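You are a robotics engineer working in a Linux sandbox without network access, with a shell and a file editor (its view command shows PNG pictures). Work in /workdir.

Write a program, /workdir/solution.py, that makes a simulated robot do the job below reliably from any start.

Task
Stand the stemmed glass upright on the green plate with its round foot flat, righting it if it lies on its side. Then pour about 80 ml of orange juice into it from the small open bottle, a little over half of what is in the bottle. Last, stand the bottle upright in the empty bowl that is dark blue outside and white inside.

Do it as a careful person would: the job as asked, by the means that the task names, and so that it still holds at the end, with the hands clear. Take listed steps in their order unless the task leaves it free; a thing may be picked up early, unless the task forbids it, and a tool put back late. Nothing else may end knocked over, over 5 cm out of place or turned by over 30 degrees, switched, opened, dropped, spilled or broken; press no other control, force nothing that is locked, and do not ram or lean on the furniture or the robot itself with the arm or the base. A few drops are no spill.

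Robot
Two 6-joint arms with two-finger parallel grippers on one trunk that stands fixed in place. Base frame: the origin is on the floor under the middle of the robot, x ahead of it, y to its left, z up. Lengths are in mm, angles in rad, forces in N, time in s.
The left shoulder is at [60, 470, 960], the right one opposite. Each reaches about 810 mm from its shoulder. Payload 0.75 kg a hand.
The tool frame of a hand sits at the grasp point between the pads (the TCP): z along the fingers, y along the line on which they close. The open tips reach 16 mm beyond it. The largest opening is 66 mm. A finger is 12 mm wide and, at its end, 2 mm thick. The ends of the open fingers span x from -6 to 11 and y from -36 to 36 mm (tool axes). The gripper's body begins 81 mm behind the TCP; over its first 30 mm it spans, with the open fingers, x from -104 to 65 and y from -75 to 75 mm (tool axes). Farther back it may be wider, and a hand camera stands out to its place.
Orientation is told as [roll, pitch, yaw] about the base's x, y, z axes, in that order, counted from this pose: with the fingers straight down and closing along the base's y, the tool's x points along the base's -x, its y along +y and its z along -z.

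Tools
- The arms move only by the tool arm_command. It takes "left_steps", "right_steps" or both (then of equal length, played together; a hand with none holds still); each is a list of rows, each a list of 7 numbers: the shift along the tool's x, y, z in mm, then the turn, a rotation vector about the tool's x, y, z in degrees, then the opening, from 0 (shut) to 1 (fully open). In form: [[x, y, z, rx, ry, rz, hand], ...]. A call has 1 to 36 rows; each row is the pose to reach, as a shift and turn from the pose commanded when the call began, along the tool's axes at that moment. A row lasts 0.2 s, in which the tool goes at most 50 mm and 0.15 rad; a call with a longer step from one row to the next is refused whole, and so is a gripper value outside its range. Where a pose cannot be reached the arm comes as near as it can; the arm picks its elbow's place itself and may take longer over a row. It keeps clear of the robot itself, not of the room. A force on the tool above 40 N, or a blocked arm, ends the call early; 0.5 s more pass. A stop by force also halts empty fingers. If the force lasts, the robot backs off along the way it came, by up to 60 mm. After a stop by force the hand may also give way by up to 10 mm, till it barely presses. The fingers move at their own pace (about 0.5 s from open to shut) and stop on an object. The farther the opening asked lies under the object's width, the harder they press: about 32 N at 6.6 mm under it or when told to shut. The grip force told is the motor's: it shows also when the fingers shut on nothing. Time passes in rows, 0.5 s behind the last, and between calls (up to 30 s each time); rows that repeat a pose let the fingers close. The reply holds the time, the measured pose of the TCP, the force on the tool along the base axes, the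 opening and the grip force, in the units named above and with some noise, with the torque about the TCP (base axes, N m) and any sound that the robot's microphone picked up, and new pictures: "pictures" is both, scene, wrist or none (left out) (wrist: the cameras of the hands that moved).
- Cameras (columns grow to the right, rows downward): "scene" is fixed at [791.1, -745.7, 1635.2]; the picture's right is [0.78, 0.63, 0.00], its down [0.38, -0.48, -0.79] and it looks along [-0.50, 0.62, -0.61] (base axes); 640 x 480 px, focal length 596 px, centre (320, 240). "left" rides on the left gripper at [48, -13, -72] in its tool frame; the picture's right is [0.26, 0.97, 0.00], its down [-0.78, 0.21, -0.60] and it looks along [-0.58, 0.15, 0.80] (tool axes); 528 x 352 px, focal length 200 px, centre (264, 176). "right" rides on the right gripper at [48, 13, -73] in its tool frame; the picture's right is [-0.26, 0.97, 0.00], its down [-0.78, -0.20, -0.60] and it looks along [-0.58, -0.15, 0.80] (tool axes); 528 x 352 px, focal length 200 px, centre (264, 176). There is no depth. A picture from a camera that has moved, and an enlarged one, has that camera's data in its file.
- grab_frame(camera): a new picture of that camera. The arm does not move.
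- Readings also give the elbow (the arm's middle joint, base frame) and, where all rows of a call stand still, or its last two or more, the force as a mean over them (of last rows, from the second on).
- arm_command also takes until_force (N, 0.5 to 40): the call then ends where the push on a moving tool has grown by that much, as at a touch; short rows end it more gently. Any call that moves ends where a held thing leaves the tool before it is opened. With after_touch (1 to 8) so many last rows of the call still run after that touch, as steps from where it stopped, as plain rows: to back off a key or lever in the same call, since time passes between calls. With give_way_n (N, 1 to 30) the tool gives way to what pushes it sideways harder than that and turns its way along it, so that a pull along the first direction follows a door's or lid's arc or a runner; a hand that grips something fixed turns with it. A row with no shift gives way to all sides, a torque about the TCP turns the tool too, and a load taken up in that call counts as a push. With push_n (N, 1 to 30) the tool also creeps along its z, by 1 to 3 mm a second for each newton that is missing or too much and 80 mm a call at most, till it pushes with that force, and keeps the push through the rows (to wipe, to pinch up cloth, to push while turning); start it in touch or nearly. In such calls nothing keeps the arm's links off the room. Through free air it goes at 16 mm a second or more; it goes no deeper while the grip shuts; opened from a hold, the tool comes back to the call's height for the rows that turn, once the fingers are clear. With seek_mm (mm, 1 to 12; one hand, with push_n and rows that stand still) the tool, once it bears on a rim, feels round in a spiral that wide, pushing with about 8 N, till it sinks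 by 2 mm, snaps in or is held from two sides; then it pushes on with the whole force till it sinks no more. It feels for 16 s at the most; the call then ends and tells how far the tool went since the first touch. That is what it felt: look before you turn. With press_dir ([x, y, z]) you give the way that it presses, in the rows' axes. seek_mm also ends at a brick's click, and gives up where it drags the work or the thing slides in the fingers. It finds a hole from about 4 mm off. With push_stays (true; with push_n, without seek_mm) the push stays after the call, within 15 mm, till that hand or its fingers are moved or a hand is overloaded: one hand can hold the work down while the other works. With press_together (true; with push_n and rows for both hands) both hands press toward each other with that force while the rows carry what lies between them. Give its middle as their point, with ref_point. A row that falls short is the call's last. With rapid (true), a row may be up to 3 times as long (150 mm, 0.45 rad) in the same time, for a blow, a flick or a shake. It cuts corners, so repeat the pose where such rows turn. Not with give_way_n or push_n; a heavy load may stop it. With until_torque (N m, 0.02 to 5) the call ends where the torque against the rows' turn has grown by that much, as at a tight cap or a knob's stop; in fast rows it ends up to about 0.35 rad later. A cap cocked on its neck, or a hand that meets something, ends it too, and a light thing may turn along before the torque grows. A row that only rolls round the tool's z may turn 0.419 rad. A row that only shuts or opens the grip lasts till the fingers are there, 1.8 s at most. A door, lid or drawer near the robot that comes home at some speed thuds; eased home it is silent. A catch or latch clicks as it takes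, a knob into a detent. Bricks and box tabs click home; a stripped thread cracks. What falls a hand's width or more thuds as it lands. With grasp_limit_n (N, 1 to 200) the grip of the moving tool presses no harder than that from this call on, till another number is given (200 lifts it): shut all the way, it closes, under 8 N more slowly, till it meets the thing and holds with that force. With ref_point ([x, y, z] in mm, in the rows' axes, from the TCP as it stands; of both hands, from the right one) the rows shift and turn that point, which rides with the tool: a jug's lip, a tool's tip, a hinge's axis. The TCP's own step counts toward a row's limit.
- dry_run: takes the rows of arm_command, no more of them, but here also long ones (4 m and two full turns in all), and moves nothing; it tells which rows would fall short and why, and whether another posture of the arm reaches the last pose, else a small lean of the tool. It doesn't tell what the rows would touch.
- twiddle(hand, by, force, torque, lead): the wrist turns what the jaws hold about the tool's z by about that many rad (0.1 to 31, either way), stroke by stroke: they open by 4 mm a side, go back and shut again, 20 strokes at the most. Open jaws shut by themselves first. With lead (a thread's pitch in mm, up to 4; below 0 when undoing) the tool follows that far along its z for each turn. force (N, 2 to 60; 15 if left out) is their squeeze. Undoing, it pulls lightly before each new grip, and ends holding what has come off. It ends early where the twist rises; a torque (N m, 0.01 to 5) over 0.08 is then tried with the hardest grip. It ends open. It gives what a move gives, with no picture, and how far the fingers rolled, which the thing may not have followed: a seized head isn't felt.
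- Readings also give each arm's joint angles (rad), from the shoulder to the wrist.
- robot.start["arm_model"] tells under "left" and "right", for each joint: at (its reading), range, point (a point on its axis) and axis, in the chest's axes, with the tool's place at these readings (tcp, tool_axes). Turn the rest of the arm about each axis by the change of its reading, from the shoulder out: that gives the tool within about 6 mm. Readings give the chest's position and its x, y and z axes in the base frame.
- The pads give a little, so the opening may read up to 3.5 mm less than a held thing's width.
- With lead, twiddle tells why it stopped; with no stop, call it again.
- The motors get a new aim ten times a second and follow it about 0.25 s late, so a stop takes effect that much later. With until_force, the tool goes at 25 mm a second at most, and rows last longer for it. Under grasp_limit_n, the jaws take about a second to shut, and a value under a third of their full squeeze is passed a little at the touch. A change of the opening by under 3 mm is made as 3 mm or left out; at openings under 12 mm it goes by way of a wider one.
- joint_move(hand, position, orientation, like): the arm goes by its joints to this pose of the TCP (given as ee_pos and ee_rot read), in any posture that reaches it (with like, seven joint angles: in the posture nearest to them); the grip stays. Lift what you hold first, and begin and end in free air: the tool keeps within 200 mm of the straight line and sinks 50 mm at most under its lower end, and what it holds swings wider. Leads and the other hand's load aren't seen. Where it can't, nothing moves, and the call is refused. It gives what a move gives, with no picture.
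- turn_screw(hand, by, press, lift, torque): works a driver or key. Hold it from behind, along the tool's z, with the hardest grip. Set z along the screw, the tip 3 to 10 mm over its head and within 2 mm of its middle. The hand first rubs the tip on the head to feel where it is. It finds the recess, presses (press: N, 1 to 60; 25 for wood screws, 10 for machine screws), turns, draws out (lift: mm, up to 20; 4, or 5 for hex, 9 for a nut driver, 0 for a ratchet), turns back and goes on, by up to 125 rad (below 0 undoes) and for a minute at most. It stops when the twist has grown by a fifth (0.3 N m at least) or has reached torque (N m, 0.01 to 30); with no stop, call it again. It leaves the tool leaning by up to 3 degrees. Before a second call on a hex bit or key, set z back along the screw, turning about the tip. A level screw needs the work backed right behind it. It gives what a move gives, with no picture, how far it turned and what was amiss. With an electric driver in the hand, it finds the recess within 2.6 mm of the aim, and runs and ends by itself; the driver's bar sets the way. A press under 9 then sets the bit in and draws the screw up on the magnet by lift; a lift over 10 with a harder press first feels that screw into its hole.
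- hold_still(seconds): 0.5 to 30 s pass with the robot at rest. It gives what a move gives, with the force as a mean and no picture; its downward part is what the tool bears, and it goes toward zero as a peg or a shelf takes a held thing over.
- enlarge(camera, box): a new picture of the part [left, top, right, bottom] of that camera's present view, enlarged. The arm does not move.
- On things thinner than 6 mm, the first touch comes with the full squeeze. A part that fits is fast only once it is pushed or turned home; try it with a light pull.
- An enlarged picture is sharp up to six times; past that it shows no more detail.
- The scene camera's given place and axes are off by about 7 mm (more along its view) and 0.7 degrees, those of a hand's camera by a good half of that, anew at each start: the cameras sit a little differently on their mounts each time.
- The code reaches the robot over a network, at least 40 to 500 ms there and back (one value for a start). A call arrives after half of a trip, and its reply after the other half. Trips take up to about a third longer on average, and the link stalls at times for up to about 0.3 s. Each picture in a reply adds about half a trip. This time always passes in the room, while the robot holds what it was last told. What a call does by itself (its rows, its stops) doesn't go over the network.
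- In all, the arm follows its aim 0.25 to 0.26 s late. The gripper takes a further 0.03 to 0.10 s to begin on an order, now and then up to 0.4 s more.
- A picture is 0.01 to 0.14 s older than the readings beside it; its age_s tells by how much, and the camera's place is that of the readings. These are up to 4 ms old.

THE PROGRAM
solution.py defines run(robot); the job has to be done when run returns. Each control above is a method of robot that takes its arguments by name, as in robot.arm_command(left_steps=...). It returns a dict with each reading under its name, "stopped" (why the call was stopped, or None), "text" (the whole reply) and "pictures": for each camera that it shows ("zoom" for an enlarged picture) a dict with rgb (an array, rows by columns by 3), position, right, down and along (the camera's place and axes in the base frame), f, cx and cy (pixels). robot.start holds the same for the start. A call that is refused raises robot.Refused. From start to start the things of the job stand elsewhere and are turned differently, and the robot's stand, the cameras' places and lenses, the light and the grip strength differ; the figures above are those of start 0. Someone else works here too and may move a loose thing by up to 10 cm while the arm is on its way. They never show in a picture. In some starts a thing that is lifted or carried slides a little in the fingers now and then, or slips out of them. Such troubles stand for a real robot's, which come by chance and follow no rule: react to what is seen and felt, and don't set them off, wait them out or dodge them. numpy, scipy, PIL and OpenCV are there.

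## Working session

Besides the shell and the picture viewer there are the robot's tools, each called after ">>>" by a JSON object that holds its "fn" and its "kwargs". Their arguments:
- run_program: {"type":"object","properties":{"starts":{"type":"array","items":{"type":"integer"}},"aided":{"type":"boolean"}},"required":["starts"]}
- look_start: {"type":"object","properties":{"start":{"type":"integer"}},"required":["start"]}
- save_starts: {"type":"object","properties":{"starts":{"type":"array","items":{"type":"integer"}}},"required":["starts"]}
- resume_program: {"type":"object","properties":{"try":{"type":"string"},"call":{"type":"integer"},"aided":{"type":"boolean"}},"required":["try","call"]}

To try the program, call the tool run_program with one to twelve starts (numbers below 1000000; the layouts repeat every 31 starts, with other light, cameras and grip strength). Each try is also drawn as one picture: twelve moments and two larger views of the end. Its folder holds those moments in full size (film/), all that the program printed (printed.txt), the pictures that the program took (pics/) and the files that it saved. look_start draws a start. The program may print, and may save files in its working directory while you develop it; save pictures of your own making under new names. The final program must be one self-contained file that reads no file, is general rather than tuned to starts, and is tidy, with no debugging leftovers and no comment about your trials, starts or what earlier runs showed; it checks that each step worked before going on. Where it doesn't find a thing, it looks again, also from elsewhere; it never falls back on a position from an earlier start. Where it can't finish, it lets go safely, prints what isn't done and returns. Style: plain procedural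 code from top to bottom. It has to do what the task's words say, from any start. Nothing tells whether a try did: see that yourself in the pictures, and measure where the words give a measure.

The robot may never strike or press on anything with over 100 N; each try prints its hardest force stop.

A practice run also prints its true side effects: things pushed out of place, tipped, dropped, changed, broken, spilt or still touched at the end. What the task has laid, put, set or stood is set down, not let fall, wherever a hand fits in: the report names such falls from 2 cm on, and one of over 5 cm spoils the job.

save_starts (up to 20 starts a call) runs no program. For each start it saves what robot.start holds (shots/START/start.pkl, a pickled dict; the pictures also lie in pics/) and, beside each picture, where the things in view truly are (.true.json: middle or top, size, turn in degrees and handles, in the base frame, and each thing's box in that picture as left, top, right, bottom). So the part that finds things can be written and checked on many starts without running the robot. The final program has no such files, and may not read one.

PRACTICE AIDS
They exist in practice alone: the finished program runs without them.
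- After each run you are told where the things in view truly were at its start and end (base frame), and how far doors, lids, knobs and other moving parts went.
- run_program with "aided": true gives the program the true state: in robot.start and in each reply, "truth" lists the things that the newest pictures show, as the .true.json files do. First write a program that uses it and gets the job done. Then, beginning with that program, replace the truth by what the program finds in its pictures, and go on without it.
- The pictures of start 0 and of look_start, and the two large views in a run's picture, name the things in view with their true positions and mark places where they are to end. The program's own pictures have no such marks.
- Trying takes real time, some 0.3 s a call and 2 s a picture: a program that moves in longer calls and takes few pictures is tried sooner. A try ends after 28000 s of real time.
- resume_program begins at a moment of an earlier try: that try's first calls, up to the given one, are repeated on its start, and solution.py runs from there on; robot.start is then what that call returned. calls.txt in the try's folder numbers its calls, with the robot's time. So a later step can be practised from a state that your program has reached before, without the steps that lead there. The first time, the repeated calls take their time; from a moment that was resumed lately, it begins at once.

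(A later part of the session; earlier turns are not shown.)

```bash
cd /workdir; for d in $(ls -d runs/* | tail -1); do echo $d; cat $d/dbg.txt | grep -v -e 'settle' -e touch_down | cut -c1-200; done
```

```text
runs/012_start0
   v1 seek_dish<stand_glass dish plate [ 436.4 -100.   905.4] tilt 1.1 az -36 yaw 0.0 level 0.0 match 0.00 (0.1s)
#2 2.1 watch<stand_glass l at [ 314.4   86.8 1136.8] err [-0.7  3.2 -8.2] [1.2 0.7 0.3] F [-7. 12. -8.] w 65.9 0.0 q4,5 -0.00 1.13  
   v2 stand_glass dish plate [458.4 -98.3 891.8] tilt 1.2 az -108 yaw 90.0 level 0.0 match 0.00 (0.0s)
#4 4.1 seek_glass<stand_glass r at [ 458.8 -263.3 1122.1] err [ 0.4 -1.1 -4.8] [-0.3  0.6 -0.6] F [-20. -10. -13.] w 65.9 0.0 q4,5 -0.03 1.98  
   v3 seek_glass<stand_glass search glass [ 489.5 -259.8  956.3] tilt 77.9 az -180 yaw 0.1 level 0.0 match 0.30 (1.7s)
#6 7.0 seek_glass<stand_glass r at [ 464.2 -419.4 1112. ] err [  5.8   2.8 -14.9] [-0.2  2.4 -0.2] F [20.  2. 10.] w 65.9 0.1 q4,5 -0.03 1.86  
   v4 seek_glass<stand_glass search glass [ 473.5 -403.5  933.9] tilt 83.3 az 94 yaw 11.0 level 0.0 match 0.56 (1.7s)
#8 9.9 stand_glass r at [ 465.8 -321.7 1073.4] err [-2.  -2.1 -4.4] [-0.   1.1 -0. ] F [-16.  -7.  -7.] w 65.9 0.0 q4,5 -0.18 1.80  
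   v5 stand_glass search glass [ 473.6 -403.7  939.9] tilt 84.6 az 93 yaw 12.3 level 0.0 match 0.56 (0.4s)
#10 12.0 stand_glass r at [ 469.8 -330.2 1004.5] err [ 0.3  1.5 -9.1] [-0.2  1.3  0.1] F [10.  6.  5.] w 65.9 0.1 q4,5 -0.20 1.59  
   v6 stand_glass search glass [ 472.8 -402.5  940.7] tilt 85.0 az 94 yaw 12.4 level 0.0 match 0.56 (0.3s)
#14 16.0 stand_glass r at [ 467.7 -339.6  967.9] err [-1.2  0.6 -2.2] [-0.1  0.4  0. ] F [-6. -2.  2.] w 65.9 0.0 q4,5 -0.21 1.44  
   v7 stand_glass search glass [ 472.  -402.1  939.9] tilt 84.8 az 94 yaw 8.5 level 0.0 match 0.48 (0.3s)
#17 19.7 set_grip<grasp r at [ 468.  -345.7  944.8] err [-1.4  0.4 -2.4] [-0.   0.4 -0. ] F [1. 2. 6.] w 5.9 31.9 q4,5 -0.22 1.36  
#18 22.5 stand_glass r at [ 471.1 -344.2 1070.4] err [  1.7   1.9 -16.8] [-0.7  1.9 -0.1] F [ -7.  -3. -10.] w 5.8 32.4 q4,5 -0.22 1.80  
#19 26.5 stand_glass r at [ 457.4 -100.4 1068. ] err [ -1.   -2.1 -10. ] [-0.9  1.2  0.2] F [-16. -15. -10.] w 5.9 32.1 q4,5 0.00 1.43  
#20 29.1 stand_glass r at [ 460.1  -95.5 1020.7] err [  1.7   2.8 -27.3] [-2.4  2.6  0.2] F [12. 12. -4.] w 5.9 31.9 q4,5 -0.01 -0.16  
   v8 stand_in<stand_glass dish plate [458.5 -98.2 891.7] tilt 1.3 az -108 yaw 89.9 level 0.0 match 0.00 (0.0s)
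   v9 stand_in<stand_glass search glass [ 463.9 -100.7  956.9] tilt 5.5 az 24 yaw 43.6 level 0.0 match 0.52 (0.4s)
   v10 stand_in<stand_glass dish plate [437.6 -83.1 908.5] tilt 5.8 az -97 yaw 89.7 level 0.0 match 0.00 (0.0s)
   v11 stand_in<stand_glass search glass [457.  -97.4 919. ] tilt 4.6 az 84 yaw 44.7 level 0.0 match 0.48 (0.3s)
#36 46.8 set_grip<stand_in r at [427.7 -86.9 973.8] err [ 0.1 -0.6 -0.1] [-0.2 -0.1  0.2] F [1. 2. 2.] w 65.9 0.0 q4,5 -0.01 -0.60  
#37 49.8 stand_in<stand_glass r at [ 347.1 -169.9  987.4] err [  0.6   1.1 -11.9] [-1.   1.1  0.2] F [ 7. 11. -9.] w 65.9 0.0 q4,5 -0.01 -0.63  
#38 51.6 rest<stand_in r at [ 232.  -257.7 1158.9] err [  2.    2.3 -11.1] [-1.3  0.9 -0.2] F [ 3.  4. -8.] w 65.9 0.0 q4,5 -0.03 0.30  
   v12 stand_glass dish plate [458.4 -98.2 891.9] tilt 1.3 az -107 yaw 90.0 level 0.0 match 0.00 (0.0s)
   v13 stand_glass search glass [436.8 -83.  906.8] tilt 0.4 az -33 yaw 89.9 level 0.0 match 0.44 (0.3s)
#40 53.7 rest<stand_glass l at [ 233.1  296.1 1167.4] err [ 3.1 -3.9 -2.6] [ 0.6  0.4 -0. ] F [ 5. -8.  8.] w 65.9 0.0 q4,5 -0.00 1.42  
   v14 seek_bottle<pick_bottle search bottle [421.9 336.3 915.5] tilt 8.0 az -75 yaw 20.6 level 65.0 match 0.76 (1.0s)
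#43 56.7 pick_bottle<serve_juice l at [ 366.8  286.  1119.4] err [-1.8  1.2 -5.7] [ 0.3  0.7 -0.2] F [ -8.  12. -10.] w 65.9 0.1 q4,5 -0.54 1.57  
   v15 pick_bottle<serve_juice search bottle [451.6 326.9 899.6] tilt 1.7 az 158 yaw 23.7 level 71.0 match 0.83 (1.0s)
#45 60.0 close_on_bottle<pick_bottle l at [ 402.1  306.3 1030.4] err [ -0.6  -2.4 -11.2] [1.2 1.9 0. ] F [ 10. -12.   3.] w 65.9 0.1 q4,5 -0.68 1.13  
   v16 close_on_bottle<pick_bottle search bottle [452.  326.9 899.5] tilt 2.2 az -147 yaw 24.3 level 70.5 match 0.82 (0.5s)
#48 63.5 close_on_bottle<pick_bottle l at [ 423.7  312.4 1011.3] err [-1.1 -1.5 -0.2] [-0.1  0.3 -0. ] F [ 1. -2.  8.] w 65.9 0.0 q4,5 -0.74 1.04  
   v17 close_on_bottle<pick_bottle search bottle [452.4 327.2 898.5] tilt 1.5 az -136 yaw 25.0 level 70.1 match 0.81 (0.4s)
#51 67.7 set_grip<grasp l at [450.8 326.8 977.9] err [-1.3 -0.4 -0.8] [ 0.   0.1 -0.2] F [-4.  1.  4.] w 47.4 32.2 q4,5 -0.78 0.92  
#52 71.1 pick_bottle<serve_juice l at [ 454.6  323.7 1117.9] err [  2.5  -3.5 -20.8] [1.3 2.4 0. ] F [ -1.   1. -12.] w 47.4 31.7 q4,5 -0.61 1.33  
#53 76.1 hand_over<serve_juice l at [ 329.5  103.9 1119.1] err [ -0.8   3.2 -10.3] [1.5 1.1 0.6] F [-7. 13. -8.] w 47.4 31.9 q4,5 -0.25 1.04  
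#54 78.1 hand_over<serve_juice r at [ 248.9   -1.3 1071.2] err [ 1.2 -3.7 -8. ] [-1.3  0.6 -0. ] F [ -2. -13.   2.] w 65.9 0.1 q4,5 0.75 -0.72  
   v18 hand_over<serve_juice search bottle [ 316.3  117.2 1063.5] tilt 1.2 az 84 yaw 57.6 level 71.3 match 0.75 (0.6s)
#56 80.5 close_on_bottle<hand_over r at [ 272.5   49.1 1096.1] err [-1.1 -1.4 -7.6] [-0.7  0.3 -0.2] F [ -5. -13.  -1.] w 65.9 0.1 q4,5 0.62 -0.49  
   v19 close_on_bottle<hand_over search bottle [ 332.2  115.4 1053.7] tilt 1.0 az 70 yaw 48.9 level 70.5 match 0.78 (0.5s)
#60 84.8 close_on_bottle<hand_over r at [ 305.6   82.3 1082. ] err [ 0.7 -2.  -9.8] [-1.3  0.5  0.2] F [ -2. -15.   2.] w 65.9 0.1 q4,5 0.90 -0.56  
   v20 close_on_bottle<hand_over search bottle [ 325.7  107.6 1056.6] tilt 1.0 az -177 yaw 45.4 level 70.6 match 0.75 (0.4s)
#64 89.5 set_grip<grasp r at [ 323.   108.6 1092.1] err [ -1.5   0.2 -10.6] [-1.   0.8  0.2] F [ -4. -15.  -1.] w 48.2 32.0 q4,5 1.00 -0.61  
#65 91.5 set_grip<hand_over l at [ 330.2  101.5 1120.8] err [-0.1  0.8 -8.6] [1.1 0.6 0.1] F [-1.  3. -3.] w 65.9 0.0 q4,5 -0.25 1.03  
#66 94.3 hand_over<serve_juice l at [ 276.   140.6 1206.7] err [  3.4  -6.8 -17. ] [ 2.4  1.1 -0. ] F [  2.  -0. -11.] w 65.9 0.1 q4,5 -0.28 1.36  
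#67 95.7 rest<hand_over l at [ 233.4  296.3 1168.2] err [ 3.4 -3.7 -1.8] [0.7 0.4 0.3] F [ 5. -7.  9.] w 65.9 0.0 q4,5 -0.01 1.42  
   v21 held_level<pour search bottle [ 324.1  105.4 1059.5] tilt 0.5 az 85 yaw 45.9 level 43.8 match 0.67 (0.4s)
#69 98.8 pour<serve_juice r at [ 343.2  -19.4 1134.9] err [  2.5   6.6 -23.1] [-2.3  1.2 -0.1] F [ 8. 15. -4.] w 48.2 31.7 q4,5 0.04 -0.30  
#70 100.6 pour<serve_juice r at [ 340.1  -25.5 1103.1] err [-0.6  0.5 -4.9] [-0.8  0.4 -0.1] F [0. 0. 7.] w 48.2 31.5 q4,5 0.02 -0.46  
#75 106.1 watch<pour l at [ 242.7  151.2 1188.6] err [-0.7  3.7 -6.4] [1.2 0.4 0.2] F [ -5.  11. -10.] w 65.9 0.0 q4,5 -0.01 1.35  
   v22 held_level<levels search bottle [ 340.9  -29.2 1074.7] tilt 1.0 az 91 yaw 60.3 level 65.9 match 0.68 (0.5s)
   v23 levels<experiment search bottle [ 350.1  -32.5 1052.3] tilt 0.9 az -37 yaw 63.1 level 69.2 match 0.70 (0.8s)
#78 112.0 experiment<pour r at [ 340.9  -24.9 1107.7] err [  1.2   0.7 -16.2] [-1.8  1.  -0.1] F [-2. -4. -6.] w 48.2 31.8 q4,5 0.01 -0.48  
#79 116.8 experiment<pour r at [ 339.4  -23.7 1108.9] err [ -0.3   1.9 -15. ] [-1.6  0.9  0.3] F [-2. -1. -5.] w 48.0 32.0 q4,5 -0.00 -0.48  
  tilt 77 76.57839519043021 {'name': 'juice bottle', 'centre': [362.0, -43.0, 1109.0], 'size': [49.0, 48.0, 128.0], 'yaw': 56.0, 'tilt': 79, 'foot_top_z': [1071.0, 1147.0]} [434.0, -88.0, 983.0]
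#83 125.5 experiment<pour r at [ 341.2  -24.7 1109.5] err [  1.5   0.9 -14.4] [-1.3  1.1 -0.1] F [ 2.  0. -3.] w 48.0 31.5 q4,5 0.01 -0.48  
   v26 held_level<levels search bottle [ 341.7  -28.3 1078.3] tilt 0.4 az 85 yaw 60.6 level 53.9 match 0.71 (0.4s)
   v27 levels<experiment search bottle [ 350.5  -31.1 1055.3] tilt 3.6 az -57 yaw 62.2 level 57.4 match 0.70 (0.7s)
#86 131.4 experiment<pour r at [ 341.2  -24.9 1109.3] err [  1.5   0.7 -14.6] [-1.7  0.6 -0.3] F [ 1.  0. -3.] w 48.0 32.4 q4,5 0.02 -0.48  
#87 138.4 experiment<pour r at [ 341.1  -25.  1110.4] err [  1.4   0.6 -13.5] [-1.4  0.7 -0.2] F [2. 1. 0.] w 47.8 31.7 q4,5 0.02 -0.48  
  tilt 81 80.59598071803478 {'name': 'juice bottle', 'centre': [363.0, -44.0, 1109.0], 'size': [49.0, 48.0, 128.0], 'yaw': 55.0, 'tilt': 82, 'foot_top_z': [1076.0, 1143.0]} [434.0, -88.0, 983.0]
#91 147.3 experiment<pour r at [ 340.5  -24.4 1110.3] err [  0.8   1.2 -13.6] [-1.3  1.1  0.1] F [ 1.  3. -0.] w 47.8 31.6 q4,5 0.00 -0.48  
   v30 held_level<levels search bottle [ 343.9  -26.6 1078.7] tilt 1.7 az -167 yaw 58.5 level 42.9 match 0.78 (0.4s)
   v31 levels<experiment search bottle [ 351.   -33.  1054.4] tilt 3.2 az -50 yaw 64.6 level 45.8 match 0.66 (0.7s)
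#94 153.1 experiment<pour r at [ 340.8  -24.6 1109.8] err [  1.1   1.  -14.1] [-1.6  0.9 -0.1] F [ 1. -0. -3.] w 47.8 31.2 q4,5 0.01 -0.48  
#95 160.9 experiment<pour r at [ 339.7  -23.9 1109.8] err [  0.    1.7 -14.1] [-1.6  1.   0.3] F [-3. -1. -3.] w 47.8 31.7 q4,5 -0.01 -0.47  
#96 162.3 experiment<pour r at [ 339.8  -23.9 1110. ] err [  0.1   1.7 -13.9] [-1.7  0.9  0.3] F [-2. -0. -3.] w 47.8 31.5 q4,5 -0.01 -0.47  
  tilt 84 83.5650096922874 {'name': 'juice bottle', 'centre': [362.0, -43.0, 1108.0], 'size': [49.0, 48.0, 128.0], 'yaw': 56.0, 'tilt': 85, 'foot_top_z': [1078.0, 1138.0]} [434.0, -88.0, 983.0]
#100 171.4 experiment<pour r at [ 341.3  -24.7 1111.1] err [  1.6   0.9 -12.8] [-1.2  1.1 -0.1] F [ 1.  2. -1.] w 47.8 31.1 q4,5 0.01 -0.48  
   v34 held_level<levels search bottle [ 341.9  -28.2 1080.1] tilt 0.5 az 98 yaw 60.9 level 29.1 match 0.77 (0.3s)
   v35 levels<experiment search bottle [ 350.1  -30.5 1057.9] tilt 3.3 az -54 yaw 61.7 level 33.5 match 0.59 (0.6s)
#103 173.9 rest<pour l at [ 232.5  295.1 1167.3] err [ 2.5 -4.9 -2.7] [ 0.5  0.6 -0.4] F [ 6. -8.  8.] w 65.9 0.1 q4,5 0.00 1.42  
#104 175.7 pour<serve_juice r at [ 343.6  -20.3 1146.2] err [  3.9   5.3 -27.7] [-2.5  1.8 -0.2] F [  3.   3. -10.] w 47.8 30.6 q4,5 0.02 -0.31  
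   v36 seek_dish<stand_bottle dish bowl [466.6 157.8 902.4] tilt 1.4 az -64 yaw 0.0 level 0.0 match 0.00 (0.1s)
#106 178.8 hand_over<stand_bottle r at [ 329.    98.8 1073.1] err [  0.5  -1.7 -12.2] [-1.4  0.7  0.4] F [ -4. -16.   0.] w 47.8 31.3 q4,5 0.74 -0.51  
#107 180.0 hand_over<stand_bottle l at [ 268.6  154.9 1213.1] err [-1.   3.  -6.5] [1.4 0.8 0.1] F [ -5.  11. -11.] w 65.9 0.0 q4,5 -0.26 1.34  
   v37 hand_over<stand_bottle search bottle [ 335.7   93.7 1025.3] tilt 1.3 az 77 yaw 56.0 level 33.1 match 0.56 (0.5s)
#109 182.5 close_on_bottle<hand_over l at [ 294.   124.4 1167.7] err [-1.6  0.1 -0.2] [ 0.2  0.3 -0.4] F [ 0. -2.  8.] w 65.9 0.0 q4,5 -0.32 1.18  
   v38 close_on_bottle<hand_over search bottle [ 333.3   94.2 1027.1] tilt 2.8 az -9 yaw 55.6 level 32.3 match 0.53 (0.5s)
#111 184.6 close_on_bottle<hand_over l at [ 315.3  110.6 1133.8] err [-2.1  2.7 -7.4] [1.1 0.6 0.3] F [-8. 11. -8.] w 65.9 0.0 q4,5 -0.27 1.15  
   v39 close_on_bottle<hand_over search bottle [ 331.9   95.5 1029.3] tilt 4.7 az -19 yaw 56.2 level 30.7 match 0.49 (0.4s)
#115 189.7 set_grip<grasp l at [ 338.5   92.3 1110.1] err [-1.6  1.1 -6.8] [ 1.1  0.6 -0.1] F [-7. 10.  1.] w 47.2 32.3 q4,5 -0.25 1.10  
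#116 191.3 set_grip<hand_over r at [ 328.3  100.  1074. ] err [ -0.2  -0.5 -11.3] [-1.2  0.6  0.1] F [-2. -7.  2.] w 65.8 0.0 q4,5 0.76 -0.52  
#117 194.1 hand_over<stand_bottle r at [ 254.3   11.8 1069.2] err [  1.4   4.4 -19.9] [-2.1  0.7  0. ] F [ 5. 15. -4.] w 65.8 0.0 q4,5 0.80 -0.69  
#118 196.1 rest<hand_over r at [ 231.1 -257.2 1167.5] err [ 1.1  2.8 -2.5] [-0.5  0.3  0.2] F [4. 8. 6.] w 65.8 0.0 q4,5 -0.01 0.30  
#119 198.7 stand_bottle l at [ 462.8  159.3 1081.9] err [ -3.8   1.5 -10.1] [1.  1.3 0.1] F [-14.  10.  -1.] w 47.2 31.6 q4,5 -0.00 0.90  
#120 201.0 watch<stand_bottle r at [ 347.6  -27.9 1137.9] err [ 0.6 -1.1 -7.1] [-0.8  0.6 -0.1] F [ -9. -15. -12.] w 65.8 0.0 q4,5 0.00 1.19  
   v40 stand_in<stand_bottle dish bowl [501.5 158.  906.8] tilt 2.8 az 180 yaw 90.0 level 0.0 match 0.00 (0.0s)
   v41 stand_in<stand_bottle search bottle [ 471.3  170.9 1004. ] tilt 3.6 az -142 yaw 54.4 level 32.7 match 0.94 (0.5s)
   v42 stand_in<stand_bottle dish bowl [501.9 158.5 906.7] tilt 2.8 az -176 yaw 90.0 level 0.0 match 0.00 (0.0s)
   v43 stand_in<stand_bottle search bottle [506.4 157.7 987.8] tilt 1.7 az 148 yaw 55.7 level 32.9 match 0.86 (0.4s)
   v44 stand_in<stand_bottle dish bowl [502.1 158.7 906.5] tilt 2.9 az -174 yaw 0.0 level 0.0 match 0.00 (0.0s)
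   v45 stand_in<stand_bottle search bottle [506.8 166.  944. ] tilt 5.0 az -121 yaw 55.1 level 33.1 match 0.91 (0.3s)
#133 216.1 set_grip<stand_in l at [497.1 146.1 992.5] err [1.5 0.5 3.5] [ 0.1 -0.3 -0.1] F [ 6. -5.  3.] w 65.9 0.1 q4,5 -0.00 0.68  
#134 219.1 stand_in<stand_bottle l at [ 442.2  185.6 1067. ] err [  2.8  -1.8 -19.4] [ 1.5  1.7 -0.2] F [ 9. -6. -2.] w 65.9 0.1 q4,5 0.00 0.91  
#135 220.6 rest<stand_in l at [ 234.1  297.6 1167.2] err [ 4.1 -2.4 -2.8] [0.3 0.3 0.4] F [ 8. -6. 10.] w 65.9 0.1 q4,5 -0.00 1.42  
   v46 stand_bottle dish bowl [502.2 157.8 906.7] tilt 2.9 az -176 yaw 0.0 level 0.0 match 0.00 (0.0s)
   v47 stand_bottle search bottle [518.3 174.1 900.1] tilt 2.2 az -177 yaw 55.2 level 23.6 match 0.93 (0.4s)
#137 223.5 rest<stand_bottle r at [ 232.  -257.9 1165.6] err [ 2.   2.1 -4.4] [-1.1  0.8  0. ] F [3. 6. 8.] w 65.8 0.1 q4,5 0.01 0.31  
```

```bash
cd /workdir; ls; ls runs dev src; wc -l src/*.py; cat build.sh; cat src/a_base.py
```

```text
build.sh
dev
pics
runs
shots
solution.py
src
start0
dev:
aid.py
exp1.py
lib.py
lib0.py
list.py
m0.png
m1.png
m2.png
m3.png
m4.png
mont.py
reach.py
t.py
tail.py
v.png
v2.png
viz.py
vm.py

runs:
003_start3
004_start8
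005_start8
006_start0
006_start1
006_start12
006_start14
006_start20
006_start3
006_start5
006_start6
007_start8
008_start8
009_start0
009_start3
010_start0
010_start3
011_start0
012_start0

src:
a_base.py
b_vision.py
c_motion.py
d_task.py
   99 src/a_base.py
  310 src/b_vision.py
  168 src/c_motion.py
  293 src/d_task.py
  870 total
#!/bin/bash
# usage: build.sh [extra dev files...]
cd /workdir; cat src/*.py "$@" > solution.py; python -c "import ast;ast.parse(open('solution.py').read())"; wc -l solution.py
"""Stand a stemmed glass on a plate, pour 80 ml of juice into it, and stand the bottle in a bowl.

Lengths are in mm. A pose is a pair (position, 3 x 3 matrix of axes) in the base frame. The arms'
readings are some degrees off, so every fine move goes by what a camera sees relative to a hand,
or by what it sees of two things at once.
"""
from types import SimpleNamespace

import cv2
import numpy as np
from scipy.spatial.transform import Rotation

COUNTER = 900.0
WANTED_ML = 80.0
UP = np.array([0.0, 0.0, 1.0])
WORKSPACE = (np.array([450.0, 0.0, COUNTER]), 520.0)       # middle and radius of what the hands reach of the counter
GLASS_MATCH, BOTTLE_MATCH = 0.25, 0.3                      # the least match of a fit that is believed

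# The robot.
HANDS = ("left", "right")
OTHER = {"left": "right", "right": "left"}
SHOULDERS = {"left": np.array([60.0, 470.0, 960.0]), "right": np.array([60.0, -470.0, 960.0])}
UPPER_ARM = (59.55, 300.0)                                 # the elbow's place: ahead of and above the shoulder
FOREARM = 300.0
HAND_LENGTH = 199.7
RESTING = {"left": ((230, 300, 1170), 60), "right": ((230, -260, 1170), 10)}  # place and dip, clear of the counter
FINGERS_DOWN = np.diag([-1.0, 1.0, -1.0])

# The things, each in its own frame: origin in the middle of its base, z along its axis.
GLASS_HEIGHT = 154.0
GLASS_RINGS = ((39.7, 0.8), (49.5, 110.0), (52.5, 153.3))  # radius and height of foot, bowl's base, rim
STEM = ((3.8, 22.0), (3.8, 92.0))                          # radius and height at both ends
GLASS_WALL = ((50.7, 116.0), (52.7, 149.0))
BOTTLE_HEIGHT = 127.5
BOTTLE_HALF_WIDTH = 23.8
BOTTLE_CHAMFER = 4.5
BOTTLE_SHOULDER = 94.0
BOTTLE_NECK = (18.2, 112.0)
BOTTLE_MOUTH = (16.0, 127.5)
JUICE_HALF_WIDTH = 23.2
JUICE_POWER = 3.2                                          # the cavity's section is a superellipse
JUICE_FLOOR = 2.0
MOUTH_BORE = 14.0                                          # inner radius

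# The grasps: height on the thing, and how far the fingers dip while it is upright.
GLASS_GRIP, GLASS_DIP = 57.0, 18.0
CARRY_GRIP, CARRY_DIP = 80.0, 52.0                         # the left hand on the bottle
POUR_GRIP, POUR_DIP = 36.0, 2.0                            # the right hand on the bottle
HANDOVER = np.array([330.0, 100.0, 1050.0])                # the bottle's base when it changes hands


# ---------------------------------------------------------------- geometry

def unit(v):
    return np.asarray(v, float) / np.linalg.norm(v, axis=-1, keepdims=True)


def turn(vector):
    return Rotation.from_rotvec(vector).as_matrix()


def turn_of(matrix):
    return Rotation.from_matrix(matrix).as_rotvec()


def angle(a, b):
    """Angle between two directions, in degrees."""
    return np.degrees(np.arccos(np.clip(unit(a) @ unit(b), -1, 1)))


def swing(a, b):
    """The smallest turn that takes direction a to direction b."""
    axis = np.cross(unit(a), unit(b))
    return turn(axis / max(np.linalg.norm(axis), 1e-9) * np.radians(angle(a, b)))


def heading(azimuth):
    return np.array([np.cos(np.radians(azimuth)), np.sin(np.radians(azimuth)), 0.0])


def azimuth_of(v):
    return np.degrees(np.arctan2(v[1], v[0]))


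def level_distance(a, b):
    return np.hypot(a[0] - b[0], a[1] - b[1])


def yawed(azimuth):
    return turn(UP * np.radians(azimuth))


def compose(a, b):
    return a[0] + a[1] @ b[0], a[1] @ b[1]


def inverse(a):
    return -a[1].T @ a[0], a[1].T
```

```bash
cd /workdir; cat src/b_vision.py
```

```text
# ---------------------------------------------------------------- pictures

def axes_of(picture):
    return np.column_stack([picture["right"], picture["down"], picture["along"]])


def project(picture, points):
    local = (points - picture["position"]) @ axes_of(picture)
    return local[..., :2] / np.maximum(local[..., 2:], 1.0) * picture["f"] + [picture["cx"] - 0.5, picture["cy"] - 0.5]


def point_at_height(picture, pixel, height):
    """Where the rays through pixels meet the level plane at a height."""
    flat = (np.asarray(pixel, float) - [picture["cx"] - 0.5, picture["cy"] - 0.5]) / picture["f"]
    ray = flat @ axes_of(picture)[:, :2].T + picture["along"]
    return picture["position"] + ray * (height - picture["position"][2]) / np.minimum(ray[..., 2:], -1e-3)


def pixels_per_mm(picture, point):
    return picture["f"] / max((point - picture["position"]) @ picture["along"], 1.0)


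def in_picture(picture, pixels, margin=2):
    rows, columns = picture["rgb"].shape[:2]
    return (pixels >= margin).all(-1) & (pixels < [columns - margin, rows - margin]).all(-1)


def sample(image, pixels):
    grid = pixels.reshape(len(pixels), -1, 2).astype(np.float32)
    values = cv2.remap(image, grid, None, cv2.INTER_LINEAR, borderMode=cv2.BORDER_REPLICATE)
    return values.reshape(pixels.shape[:-1] + (-1,))


def log_colours(picture, blur=0.8):
    return np.log(cv2.GaussianBlur(picture["rgb"].astype(np.float32), (0, 0), blur) + 10)


def ramp(values, low, high):
    return np.clip((values - low) / (high - low), 0, 1)


def orangeness(picture):
    red, green, blue = cv2.split(log_colours(picture))
    return ramp(red - blue, 0.4, 1.6) * ramp(red - green, 0.2, 0.4) * ramp(red - green, 1.25, 1.05)


def greenness(picture):
    red, green, blue = cv2.split(log_colours(picture))
    return ramp(green - red, -0.12, -0.04) * ramp(2 * green - red - blue, 0.04, 0.14) * ramp(green, 3.7, 4.1)


def whiteness(picture):
    red, green, blue = cv2.split(log_colours(picture))
    return ramp(np.abs(red - blue), 0.6, 0.4) * ramp(2 * green - red - blue, 0.3, 0.2) * ramp(blue, 4.3, 4.8)


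# The dishes: their colour inside, radius and height of the rim, height of the floor.
PLATE = SimpleNamespace(name="plate", colour=greenness, rim=(100.0, 19.0), floor=6.0)
BOWL = SimpleNamespace(name="bowl", colour=whiteness, rim=(75.0, 67.0), floor=8.0)


# ---------------------------------------------------------------- outlines
# An outline takes the camera's place and the vertical (both in the thing's frame) and the juice
# level. It gives points, their tangents, and how far each point rises with the level.

def ring(radius, height, count):
    a = np.linspace(0, 2 * np.pi, count, endpoint=False)
    out = np.column_stack([np.cos(a), np.sin(a), np.zeros(count)])
    return out * radius + UP * height, np.cross(UP, out), np.zeros(count)


def flanks(eye, low, high, count):
    """The two lines along which a round wall is seen from the side; low and high: radius, height."""
    aside = np.degrees(np.arccos(min(low[0] / max(np.hypot(*eye[:2]), 1e-6), 1.0)))
    points = [heading(azimuth_of(eye) + sign * aside) * radius + UP * z
              for sign in (-1, 1) for radius, z in np.linspace(low, high, count)]
    return np.array(points), np.tile(UP, (2 * count, 1)), np.zeros(2 * count)


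def joined(*parts):
    return tuple(np.concatenate(field) for field in zip(*parts))


def glass_outline(eye, up, level):
    foot, base, rim = GLASS_RINGS
    return joined(ring(*foot, 48), ring(*base, 60), ring(*rim, 60), flanks(eye, *STEM, 14), flanks(eye, *GLASS_WALL, 6))


def juice_section(count):
    a = np.linspace(0, 2 * np.pi, count, endpoint=False)
    ray = np.column_stack([np.cos(a), np.sin(a), np.zeros(count)])
    points = JUICE_HALF_WIDTH * ray / (np.abs(ray) ** JUICE_POWER).sum(1, keepdims=True) ** (1 / JUICE_POWER)
    return points, unit(np.sign(ray) * np.abs(ray) ** (JUICE_POWER - 1))


def bottle_section():
    a, b = BOTTLE_HALF_WIDTH, BOTTLE_HALF_WIDTH - BOTTLE_CHAMFER
    side = np.array([(a, y, 0) for y in np.linspace(-b, b, 12)] + [((a + b) / 2, (a + b) / 2, 0)])
    out = np.array([(1, 0, 0)] * 12 + [unit((1, 1, 0))])
    quarters = [yawed(k * 90).T for k in range(4)]
    return np.vstack([side @ q for q in quarters]), np.vstack([out @ q for q in quarters])


def column(eye, section, normals, low, tops, rises):
    """What shows of an upright column: the near edge of its base, its two flanks, its top edge."""
    tangents = np.cross(UP, normals)
    floor, top = section + UP * low, section + np.outer(tops, UP)
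    facing = ((eye - section) * normals).sum(1) > 0
    on_floor = facing | (eye[2] < low)
    on_top = facing | (eye[2] > tops.mean() + 15)
    parts = [(floor[on_floor], tangents[on_floor], np.zeros(on_floor.sum())),
             (top[on_top], unit(np.roll(top, -1, 0) - np.roll(top, 1, 0))[on_top], np.full(on_top.sum(), rises))]
    aside = np.cross(section - eye, eye)[:, 2] / np.linalg.norm((section - eye)[:, :2], axis=1)
    share = np.linspace(0.1, 0.9, 16)
    for i in (aside.argmin(), aside.argmax()):
        parts.append((floor[i] + np.outer(share, top[i] - floor[i]), np.tile(UP, (16, 1)), np.zeros(16)))
    return joined(*parts)


def bottle_outline(eye, up, level):
    """The bottle, about upright, with its juice."""
    wall, wall_normals = bottle_section()
    juice, juice_normals = juice_section(88)
    return joined(column(eye, wall, wall_normals, 1.0, np.full(len(wall), BOTTLE_SHOULDER), 0.0),
                  column(eye, juice, juice_normals, JUICE_FLOOR, level - juice @ up / up[2], 1.0),
                  ring(*BOTTLE_NECK, 30), ring(*BOTTLE_MOUTH, 30))


def traced(picture, outline, pose, level):
    """An outline as a picture would show it: points (base frame), pixels, normals, rise."""
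    position, axes = pose
    points, tangents, rise = outline((picture["position"] - position) @ axes, axes[2], level)
    points = position + points @ axes.T
    pixels = project(picture, points)
    along = project(picture, points + 0.1 * tangents @ axes.T) - pixels
    normals = unit(along[:, ::-1] * [-1, 1] + 1e-9)
    seen = in_picture(picture, pixels)
    return points[seen], pixels[seen], normals[seen], rise[seen], len(seen)


def edge_profiles(image, pixels, normals, reach):
    """Strength of an edge (0 to 1) that runs along the outline, at whole pixels to both sides."""
    across = np.arange(-reach - 3, reach + 4)[None, :, None, None] * normals[:, None, None]
    along = np.arange(-3, 4, 1.5)[None, None, :, None] * (normals[:, ::-1] * [-1, 1])[:, None, None]
    profiles = sample(image, pixels[:, None, None] + across + along).mean(2)
    energy = (np.diff(profiles, axis=1) ** 2).mean(2)
    strength = np.sqrt(sum(w * energy[:, k:k + 2 * reach + 1] for k, w in enumerate((.07, .17, .26, .26, .17, .07))))
    return strength


def fit_outline(picture, image, outline, pose, spread, reach, level=0.0, faint=0.02):
    """Moves a thing till its outline lies on the image's edges.

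    spread holds how far it may stray from the given pose: mm along x, y, z, degrees about them,
    mm of level. Gives pose, level and the share of the outline that has an edge under it.
    """
    position, axes = pose
    weight = np.diag(1 / (np.array(spread, float) * [1, 1, 1, *np.radians([1, 1, 1]), 1]) ** 2)
    pivot = outline(UP * 1e3 + 500, UP, level)[0].mean(0) * UP
    strayed = np.zeros(7)
    scale = pixels_per_mm(picture, position + axes @ pivot)
    for width in np.geomspace(max(reach * scale, 2.5), 1.5, 14):
        points, pixels, normals, rise, _ = traced(picture, outline, (position, axes), level)
        if len(points) < 12:
            return (position, axes), level, 0.0
        span = int(2 * width) + 1
        offsets = np.arange(-span, span + 1)
        strength = edge_profiles(image, pixels, normals, span)
        peaks = (strength[:, 1:-1] >= strength[:, :-2]) & (strength[:, 1:-1] > strength[:, 2:])
        merit = np.pad(peaks, ((0, 0), (1, 1))) * strength ** 2 / (strength ** 2 + faint ** 2)
        best = np.clip((merit * np.exp(-0.5 * (offsets / width) ** 2)).argmax(1), 1, 2 * span - 1)
        index = np.arange(len(points))
        before, peak, after = (strength[index, best + k] for k in (-1, 0, 1))
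        miss = offsets[best] + np.clip(0.5 * (before - after) / np.minimum(before - 2 * peak + after, -1e-9), -1, 1)
        centre = position + axes @ pivot
        slope = np.column_stack([((project(picture, points + 0.01 * e) - pixels) * normals).sum(1) * 100 for e in np.eye(3)])
        jacobian = np.column_stack([slope, np.cross(points - centre, slope), slope @ axes[:, 2] * rise])
        step = np.zeros(7)
        for softness in (1.0, 0.5, 0.35):
            trust = merit[index, best] / (1 + ((miss - jacobian @ step) / (softness * width + 0.3)) ** 2)
            trust /= (0.5 * width + 0.5) ** 2
            step = np.linalg.solve(jacobian.T * trust @ jacobian + weight, jacobian.T * trust @ miss - weight @ strayed)
        strayed += step
        axes = turn(step[3:6]) @ axes
        position = centre + step[:3] - axes @ pivot
        level += step[6]
    count = traced(picture, outline, (position, axes), level)[4]
    return (position, axes), level, (merit[index, best] * np.exp(-0.5 * (miss / 1.2) ** 2)).sum() / count


# ---------------------------------------------------------------- finding things

def edge_directions(picture, blur):
    """Per pixel, the direction across the edges near it, as a vector at the doubled angle.

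    What a pixel shares with its wider surroundings, such as the grain of wood, is taken out.
    """
    image = log_colours(picture)
    image -= cv2.GaussianBlur(image, (0, 0), 3)
    gx, gy = (cv2.Sobel(image, cv2.CV_32F, a, 1 - a, scale=1 / 8) for a in (1, 0))
    xx, yy, xy = (cv2.GaussianBlur(v.mean(2), (0, 0), 1.2) for v in (gx * gx, gy * gy, gx * gy))
    field = np.dstack([xx - yy, 2 * xy]) / (xx + yy + 3 * np.median(xx + yy))[..., None]
    return cv2.GaussianBlur(field, (0, 0), blur) - cv2.GaussianBlur(field, (0, 0), 4 * blur)


def offsets_within(radius, step, lifts=(0,)):
    steps = np.arange(-(radius // step), radius // step + 1) * step
    return np.array([(x, y, z) for x in steps for y in steps for z in lifts if np.hypot(x, y) <= radius])


def sample_shifted(picture, image, points, offsets):
    """An image's values at points (base frame), for each of many offsets of them."""
    camera = axes_of(picture)
    local = ((points - picture["position"]) @ camera).astype(np.float32) + (offsets @ camera).astype(np.float32)[:, None]
    pixels = local[..., :2] / np.maximum(local[..., 2:], 1) * np.float32(picture["f"])
    pixels += np.float32([picture["cx"] - 0.5, picture["cy"] - 0.5])
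    return np.concatenate([cv2.remap(image, pixels[i:i + 30000], None, cv2.INTER_LINEAR) for i in range(0, len(pixels), 30000)])


def likeliest(guesses, offsets, grain, score, count):
    """Of all guesses (pose, level) at all offsets, those that score best and differ from each other."""
    found = []
    for pose, level in guesses:
        scores = score(pose, level)
        for _ in range(max(2, count // len(guesses))):
            best = scores.argmax()
            found.append((scores[best], (pose[0] + offsets[best], pose[1]), level))
            scores[np.linalg.norm(offsets - offsets[best], axis=1) < 3 * grain] = -np.inf
    return [f[1:] for f in sorted(found, key=lambda f: -f[0])[:count]]


def edge_agreement(picture, field, outline, pose, level, offsets):
    """How well the picture's edges run along an outline, at each offset."""
    points, tangents, _ = outline((picture["position"] - pose[0]) @ pose[1], pose[1][2], level)
    points, tangents = pose[0] + points[::2] @ pose[1].T, tangents[::2] @ pose[1].T
    along = project(picture, points + 0.1 * tangents) - project(picture, points)
    doubled = 2 * np.arctan2(along[:, 0], -along[:, 1])
    values = sample_shifted(picture, field, points, offsets)
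    return (values[..., 0] @ np.cos(doubled) + values[..., 1] @ np.sin(doubled)) / len(points)


def search_glass(picture, guesses, offsets, grain, spread):
    """The best fit of the glass, as fit_outline gives it, among guesses laid at all offsets."""
    field = edge_directions(picture, max(grain / 2 * pixels_per_mm(picture, guesses[0][0][0]), 0.8))
    starts = likeliest(guesses, offsets, grain, lambda p, l: edge_agreement(picture, field, glass_outline, p, l, offsets), 10)
    image = log_colours(picture)
    return max((fit_outline(picture, image, glass_outline, pose, spread, grain) for pose, _ in starts), key=lambda fit: fit[2])


def juice_contrast(picture, colour, pose, level, offsets, margin):
    """How much more orange it is within the juice's silhouette than around it, at each offset."""
    section = juice_section(40)[0]
    body = pose[0] + np.vstack([section + UP * JUICE_FLOOR, section + UP * level]) @ pose[1].T
    hull = body[cv2.convexHull(project(picture, body).astype(np.float32), returnPoints=False)[:, 0]]
    hull = np.vstack([hull, hull[:1]])
    way = np.concatenate([[0], np.cumsum(np.linalg.norm(np.diff(project(picture, hull), axis=0), axis=1))])
    edge = np.column_stack([np.interp(np.linspace(0, way[-1], 48, endpoint=False), way, c) for c in hull.T])
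    outward = unit(np.cross(np.roll(edge, -1, 0) - np.roll(edge, 1, 0), edge - picture["position"]))
    outward *= np.sign(((edge - edge.mean(0)) * outward).sum())
    inside = np.vstack([edge - margin * outward, (edge[::4] + edge.mean(0)) / 2])
    means = [sample_shifted(picture, colour, points, offsets).mean(1) for points in (inside, edge + margin * outward)]
    return means[0] - means[1]


def search_bottle(picture, guesses, offsets, grain, spread):
    """The best fit of the bottle among guesses laid at all offsets; its match includes the juice's colour."""
    blur = max(grain / 2 * pixels_per_mm(picture, guesses[0][0][0]), 0.8)
    colour, field, image = orangeness(picture), edge_directions(picture, blur), log_colours(picture)
    blurred = cv2.GaussianBlur(colour, (0, 0), blur)

    def score(pose, level):
        return (juice_contrast(picture, blurred, pose, level, offsets, grain)
                + KE * edge_agreement(picture, field, bottle_outline, pose, level, offsets))

    fits = []
    for pose, level in likeliest(guesses, offsets, grain, score, 10):
        pose, level, match = fit_outline(picture, image, bottle_outline, pose, spread, grain, level, 0.03)
        fits.append((pose, level, match + juice_contrast(picture, colour, pose, level, np.zeros((1, 3)), 3)[0] / 2))
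    return max(fits, key=lambda fit: fit[2])
KE=1.5

def colour_spots(picture, colour, radius, height, around, within, count):
    """The likeliest places of a level disc of a colour, as (contrast with its surroundings, place)."""
    places = offsets_within(within, radius / 8) + [around[0], around[1], height]
    inside = np.vstack([ring(radius * share, 0, n)[0] for share, n in ((0.25, 6), (0.55, 12), (0.85, 18))])
    outside = ring(radius * 1.25, 0, 24)[0]
    means = [cv2.remap(colour, project(picture, places[:, None] + points).astype(np.float32), None,
                       cv2.INTER_LINEAR).mean(1) for points in (inside, outside)]
    scores = means[0] - means[1]
    spots = []
    for _ in range(count):
        best = scores.argmax()
        spots.append((scores[best], places[best]))
        scores[np.linalg.norm(places - places[best], axis=1) < radius] = -1
    return spots


def find_dish(picture, dish, around, within, slack):
    """Pose of the plate or the bowl, or None. slack: the camera's error in mm and degrees."""
    image, (radius, height) = log_colours(picture), dish.rim
    spread = (25, 25, slack[0], slack[1], slack[1], 1, 1)
    best, most = None, 0.0
    for contrast, place in colour_spots(picture, dish.colour(picture), radius, COUNTER + height, around, within, 4):
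        if contrast > 0.3:
            pose, _, match = fit_outline(picture, image, lambda *_: ring(radius, height, 120), (place - UP * height, np.eye(3)),
                                         spread, 6 + slack[0] / 2, faint=0.05)
            if match > 0.35 and contrast * match > most:
                best, most = pose, contrast * match
    return best
```

```bash
cd /workdir; cat src/c_motion.py
```

```text
# ---------------------------------------------------------------- the arms

class Trouble(Exception):
    """A step did not work."""


def hand_axes(azimuth, dip):
    """Axes of a hand whose fingers point to an azimuth and dip below the level."""
    return Rotation.from_euler("ZY", [azimuth, dip - 90], degrees=True).as_matrix() @ FINGERS_DOWN


def bearing(hand, position):
    return azimuth_of(position - SHOULDERS[hand])


def facing(hand, position, dip):
    """The pose at a position in which the fingers point away from the shoulder."""
    return np.array(position, float), hand_axes(bearing(hand, position), dip)


def in_arm_plane(hand, pose):
    """The pose turned so that the fingers point away from the shoulder; the wrist can't lock there."""
    return pose[0], yawed(bearing(hand, pose[0]) - azimuth_of(pose[1][:, 2])) @ pose[1]


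def drawn_back(pose, distance):
    return pose[0] - pose[1][:, 2] * distance, pose[1]


def raised(pose, height):
    return pose[0] + UP * height, pose[1]


def posture(hand, pose):
    """The seven joint angles for a pose, with the forearm rolled least, or None if out of reach."""
    wrist = drawn_back(pose, HAND_LENGTH)[0] - SHOULDERS[hand]
    span, upper, crook = np.linalg.norm(wrist), np.hypot(*UPPER_ARM), np.arctan2(*UPPER_ARM)
    if not 110 < span < upper + FOREARM - 4:
        return None
    waist = np.arctan2(wrist[1], wrist[0])
    shoulder = np.arccos(wrist[2] / span) - np.arccos((upper ** 2 + span ** 2 - FOREARM ** 2) / (2 * upper * span)) - crook
    elbow = np.pi - np.arccos((upper ** 2 + FOREARM ** 2 - span ** 2) / (2 * upper * FOREARM)) + crook
    forearm = turn(UP * waist) @ turn([0, shoulder + elbow - np.pi / 2, 0])
    rest = forearm.T @ pose[1] @ FINGERS_DOWN @ turn([0, np.pi / 2, 0])
    side = -1.0 if rest[2, 0] > 0 else 1.0
    roll, bend = np.arctan2(side * rest[1, 0], -side * rest[2, 0]), side * np.arccos(np.clip(rest[0, 0], -1, 1))
    rest = (turn([roll, 0, 0]) @ turn([0, bend, 0])).T @ rest
    if not (-1.75 < shoulder < 1.17 and elbow < 3.0 and -1.75 < bend < 2.12):
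        return None
    mirror = -1.0 if hand == "left" else 1.0
    return np.array([mirror * waist, shoulder, 0, elbow, mirror * roll, bend, mirror * np.arctan2(rest[2, 1], rest[1, 1])])


def first_in_reach(hand, ways):
    """The first of several ways, each a list of poses, that the arm can take whole."""
    for way in ways:
        if all(posture(hand, pose) is not None for pose in way):
            return way
    raise Trouble(f"a place lies beyond the {hand} arm's reach")


def hand_pose(reading, hand):
    axes = Rotation.from_euler("xyz", reading[hand + "_ee_rot"]).as_matrix() @ FINGERS_DOWN
    return np.array(reading[hand + "_ee_pos"], float), axes


def grip_width(rig, hand):
    return rig.reading[hand + "_grip_width"]


def take_reply(rig, hand, reply, aim):
    """Notes a move's readings and the pose that the arm now aims at."""
    rig.reading = reply
    failure = reply["stopped"] or ("out of reach" in reply["text"] and "out of reach")
    rig.aim[hand] = hand_pose(reply, hand) if failure else aim
    if failure:
        raise Trouble(f"the {hand} arm did not get through: {failure}")


def follow(rig, hand, poses):
    """Moves a hand through poses, one every 0.2 s."""
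    for first in range(0, len(poses), 36):
        part = poses[first:first + 36]
        steps = [compose(inverse(rig.aim[hand]), pose) for pose in part]
        rows = [[*map(float, shift), *map(float, np.degrees(turn_of(axes))), rig.opening[hand]] for shift, axes in steps]
        take_reply(rig, hand, rig.robot.arm_command(**{hand + "_steps": rows}), part[-1])


def eased(rows):
    """Shares of a way that starts and ends gently and is nowhere faster than that many even rows."""
    count = max(int(np.ceil(rows * np.pi / 2)), 1)
    return [*(0.5 - 0.5 * np.cos(np.pi * np.arange(1, count + 1) / count)), 1.0]


def glide(rig, hand, pose, speed=160.0):
    """Moves the hand's aim along a straight line to a pose."""
    position, axes = rig.aim[hand]
    shift, twist = pose[0] - position, turn_of(pose[1] @ axes.T)
    shares = eased(5 * max(np.linalg.norm(shift), 300 * np.linalg.norm(twist)) / speed)
    follow(rig, hand, [(position + shift * share, turn(twist * share) @ axes) for share in shares])


def aim_for(rig, hand, pose):
    """The aim that brings the hand's reading to a pose, if it goes on trailing its aim as now."""
    position, axes = hand_pose(rig.reading, hand)
    return rig.aim[hand][0] + pose[0] - position, pose[1] @ axes.T @ rig.aim[hand][1]


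def settle(rig, hand, pose, speed=80.0, plane=False, rounds=5):
    """Brings the hand's reading to a pose against the joints' friction, most exactly sideways."""
    for _ in range(rounds):
        shift, axes = compose(inverse(hand_pose(rig.reading, hand)), pose)
        if abs(shift[1]) < 1.5 and np.linalg.norm(shift) < 3.5 and np.linalg.norm(turn_of(axes)) < 0.025:
            return
        aim = aim_for(rig, hand, pose)
        glide(rig, hand, in_arm_plane(hand, aim) if plane else aim, speed)


def travel(rig, hand, pose):
    """Takes a hand through free air to a pose, by its joints."""
    joints = posture(hand, first_in_reach(hand, [[pose]])[0])
    angles = Rotation.from_matrix(pose[1] @ FINGERS_DOWN).as_euler("xyz")
    try:
        reply = rig.robot.joint_move(hand=hand, position=pose[0].tolist(), orientation=angles.tolist(), like=joints.tolist())
    except rig.robot.Refused as refusal:
        raise Trouble(f"the {hand} arm has no way there: {refusal}")
    take_reply(rig, hand, reply, pose)


def touch_down(rig, hand):
    """Lowers a hand in small steps till what it holds bears on something, so that the hand stays behind."""
    play = 27
    stalled = 0
    for _ in range(16):
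        height = hand_pose(rig.reading, hand)[0][2]
        glide(rig, hand, raised(rig.aim[hand], -3))
        sunk = height - hand_pose(rig.reading, hand)[0][2]
        if sunk > 2:
            play, stalled = 4.5, 0
        else:
            stalled += 3 - sunk
        if stalled >= play:
            return
    raise Trouble("nothing was felt under the thing in the hand")


def rest(rig, hand):
    travel(rig, hand, facing(hand, *RESTING[hand]))


def set_grip(rig, hand, opening):
    rig.opening[hand] = opening
    follow(rig, hand, [rig.aim[hand]] * 4)


def look(rig, camera, middle, radius):
    """A new picture, enlarged to what lies within a radius of a point."""
    view = dict(rig.robot.start["pictures"][camera])
    if camera != "scene":
        view["position"], axes = compose(hand_pose(rig.reading, camera), rig.mount[camera])
        view["right"], view["down"], view["along"] = axes.T
    corners = project(view, middle + radius * np.vstack([ring(1, 0, 16)[0] @ axes for axes in
                                                         (np.eye(3), np.eye(3)[[1, 2, 0]], np.eye(3)[[2, 0, 1]])]))
    size = np.array(view["rgb"].shape[1::-1])
    low = np.clip(corners.min(0), 0, size - 60)
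    high = np.clip(corners.max(0), low + 60, size)
    return rig.robot.enlarge(camera=camera, box=[*map(int, low), *map(int, high)])["pictures"]["zoom"]
```

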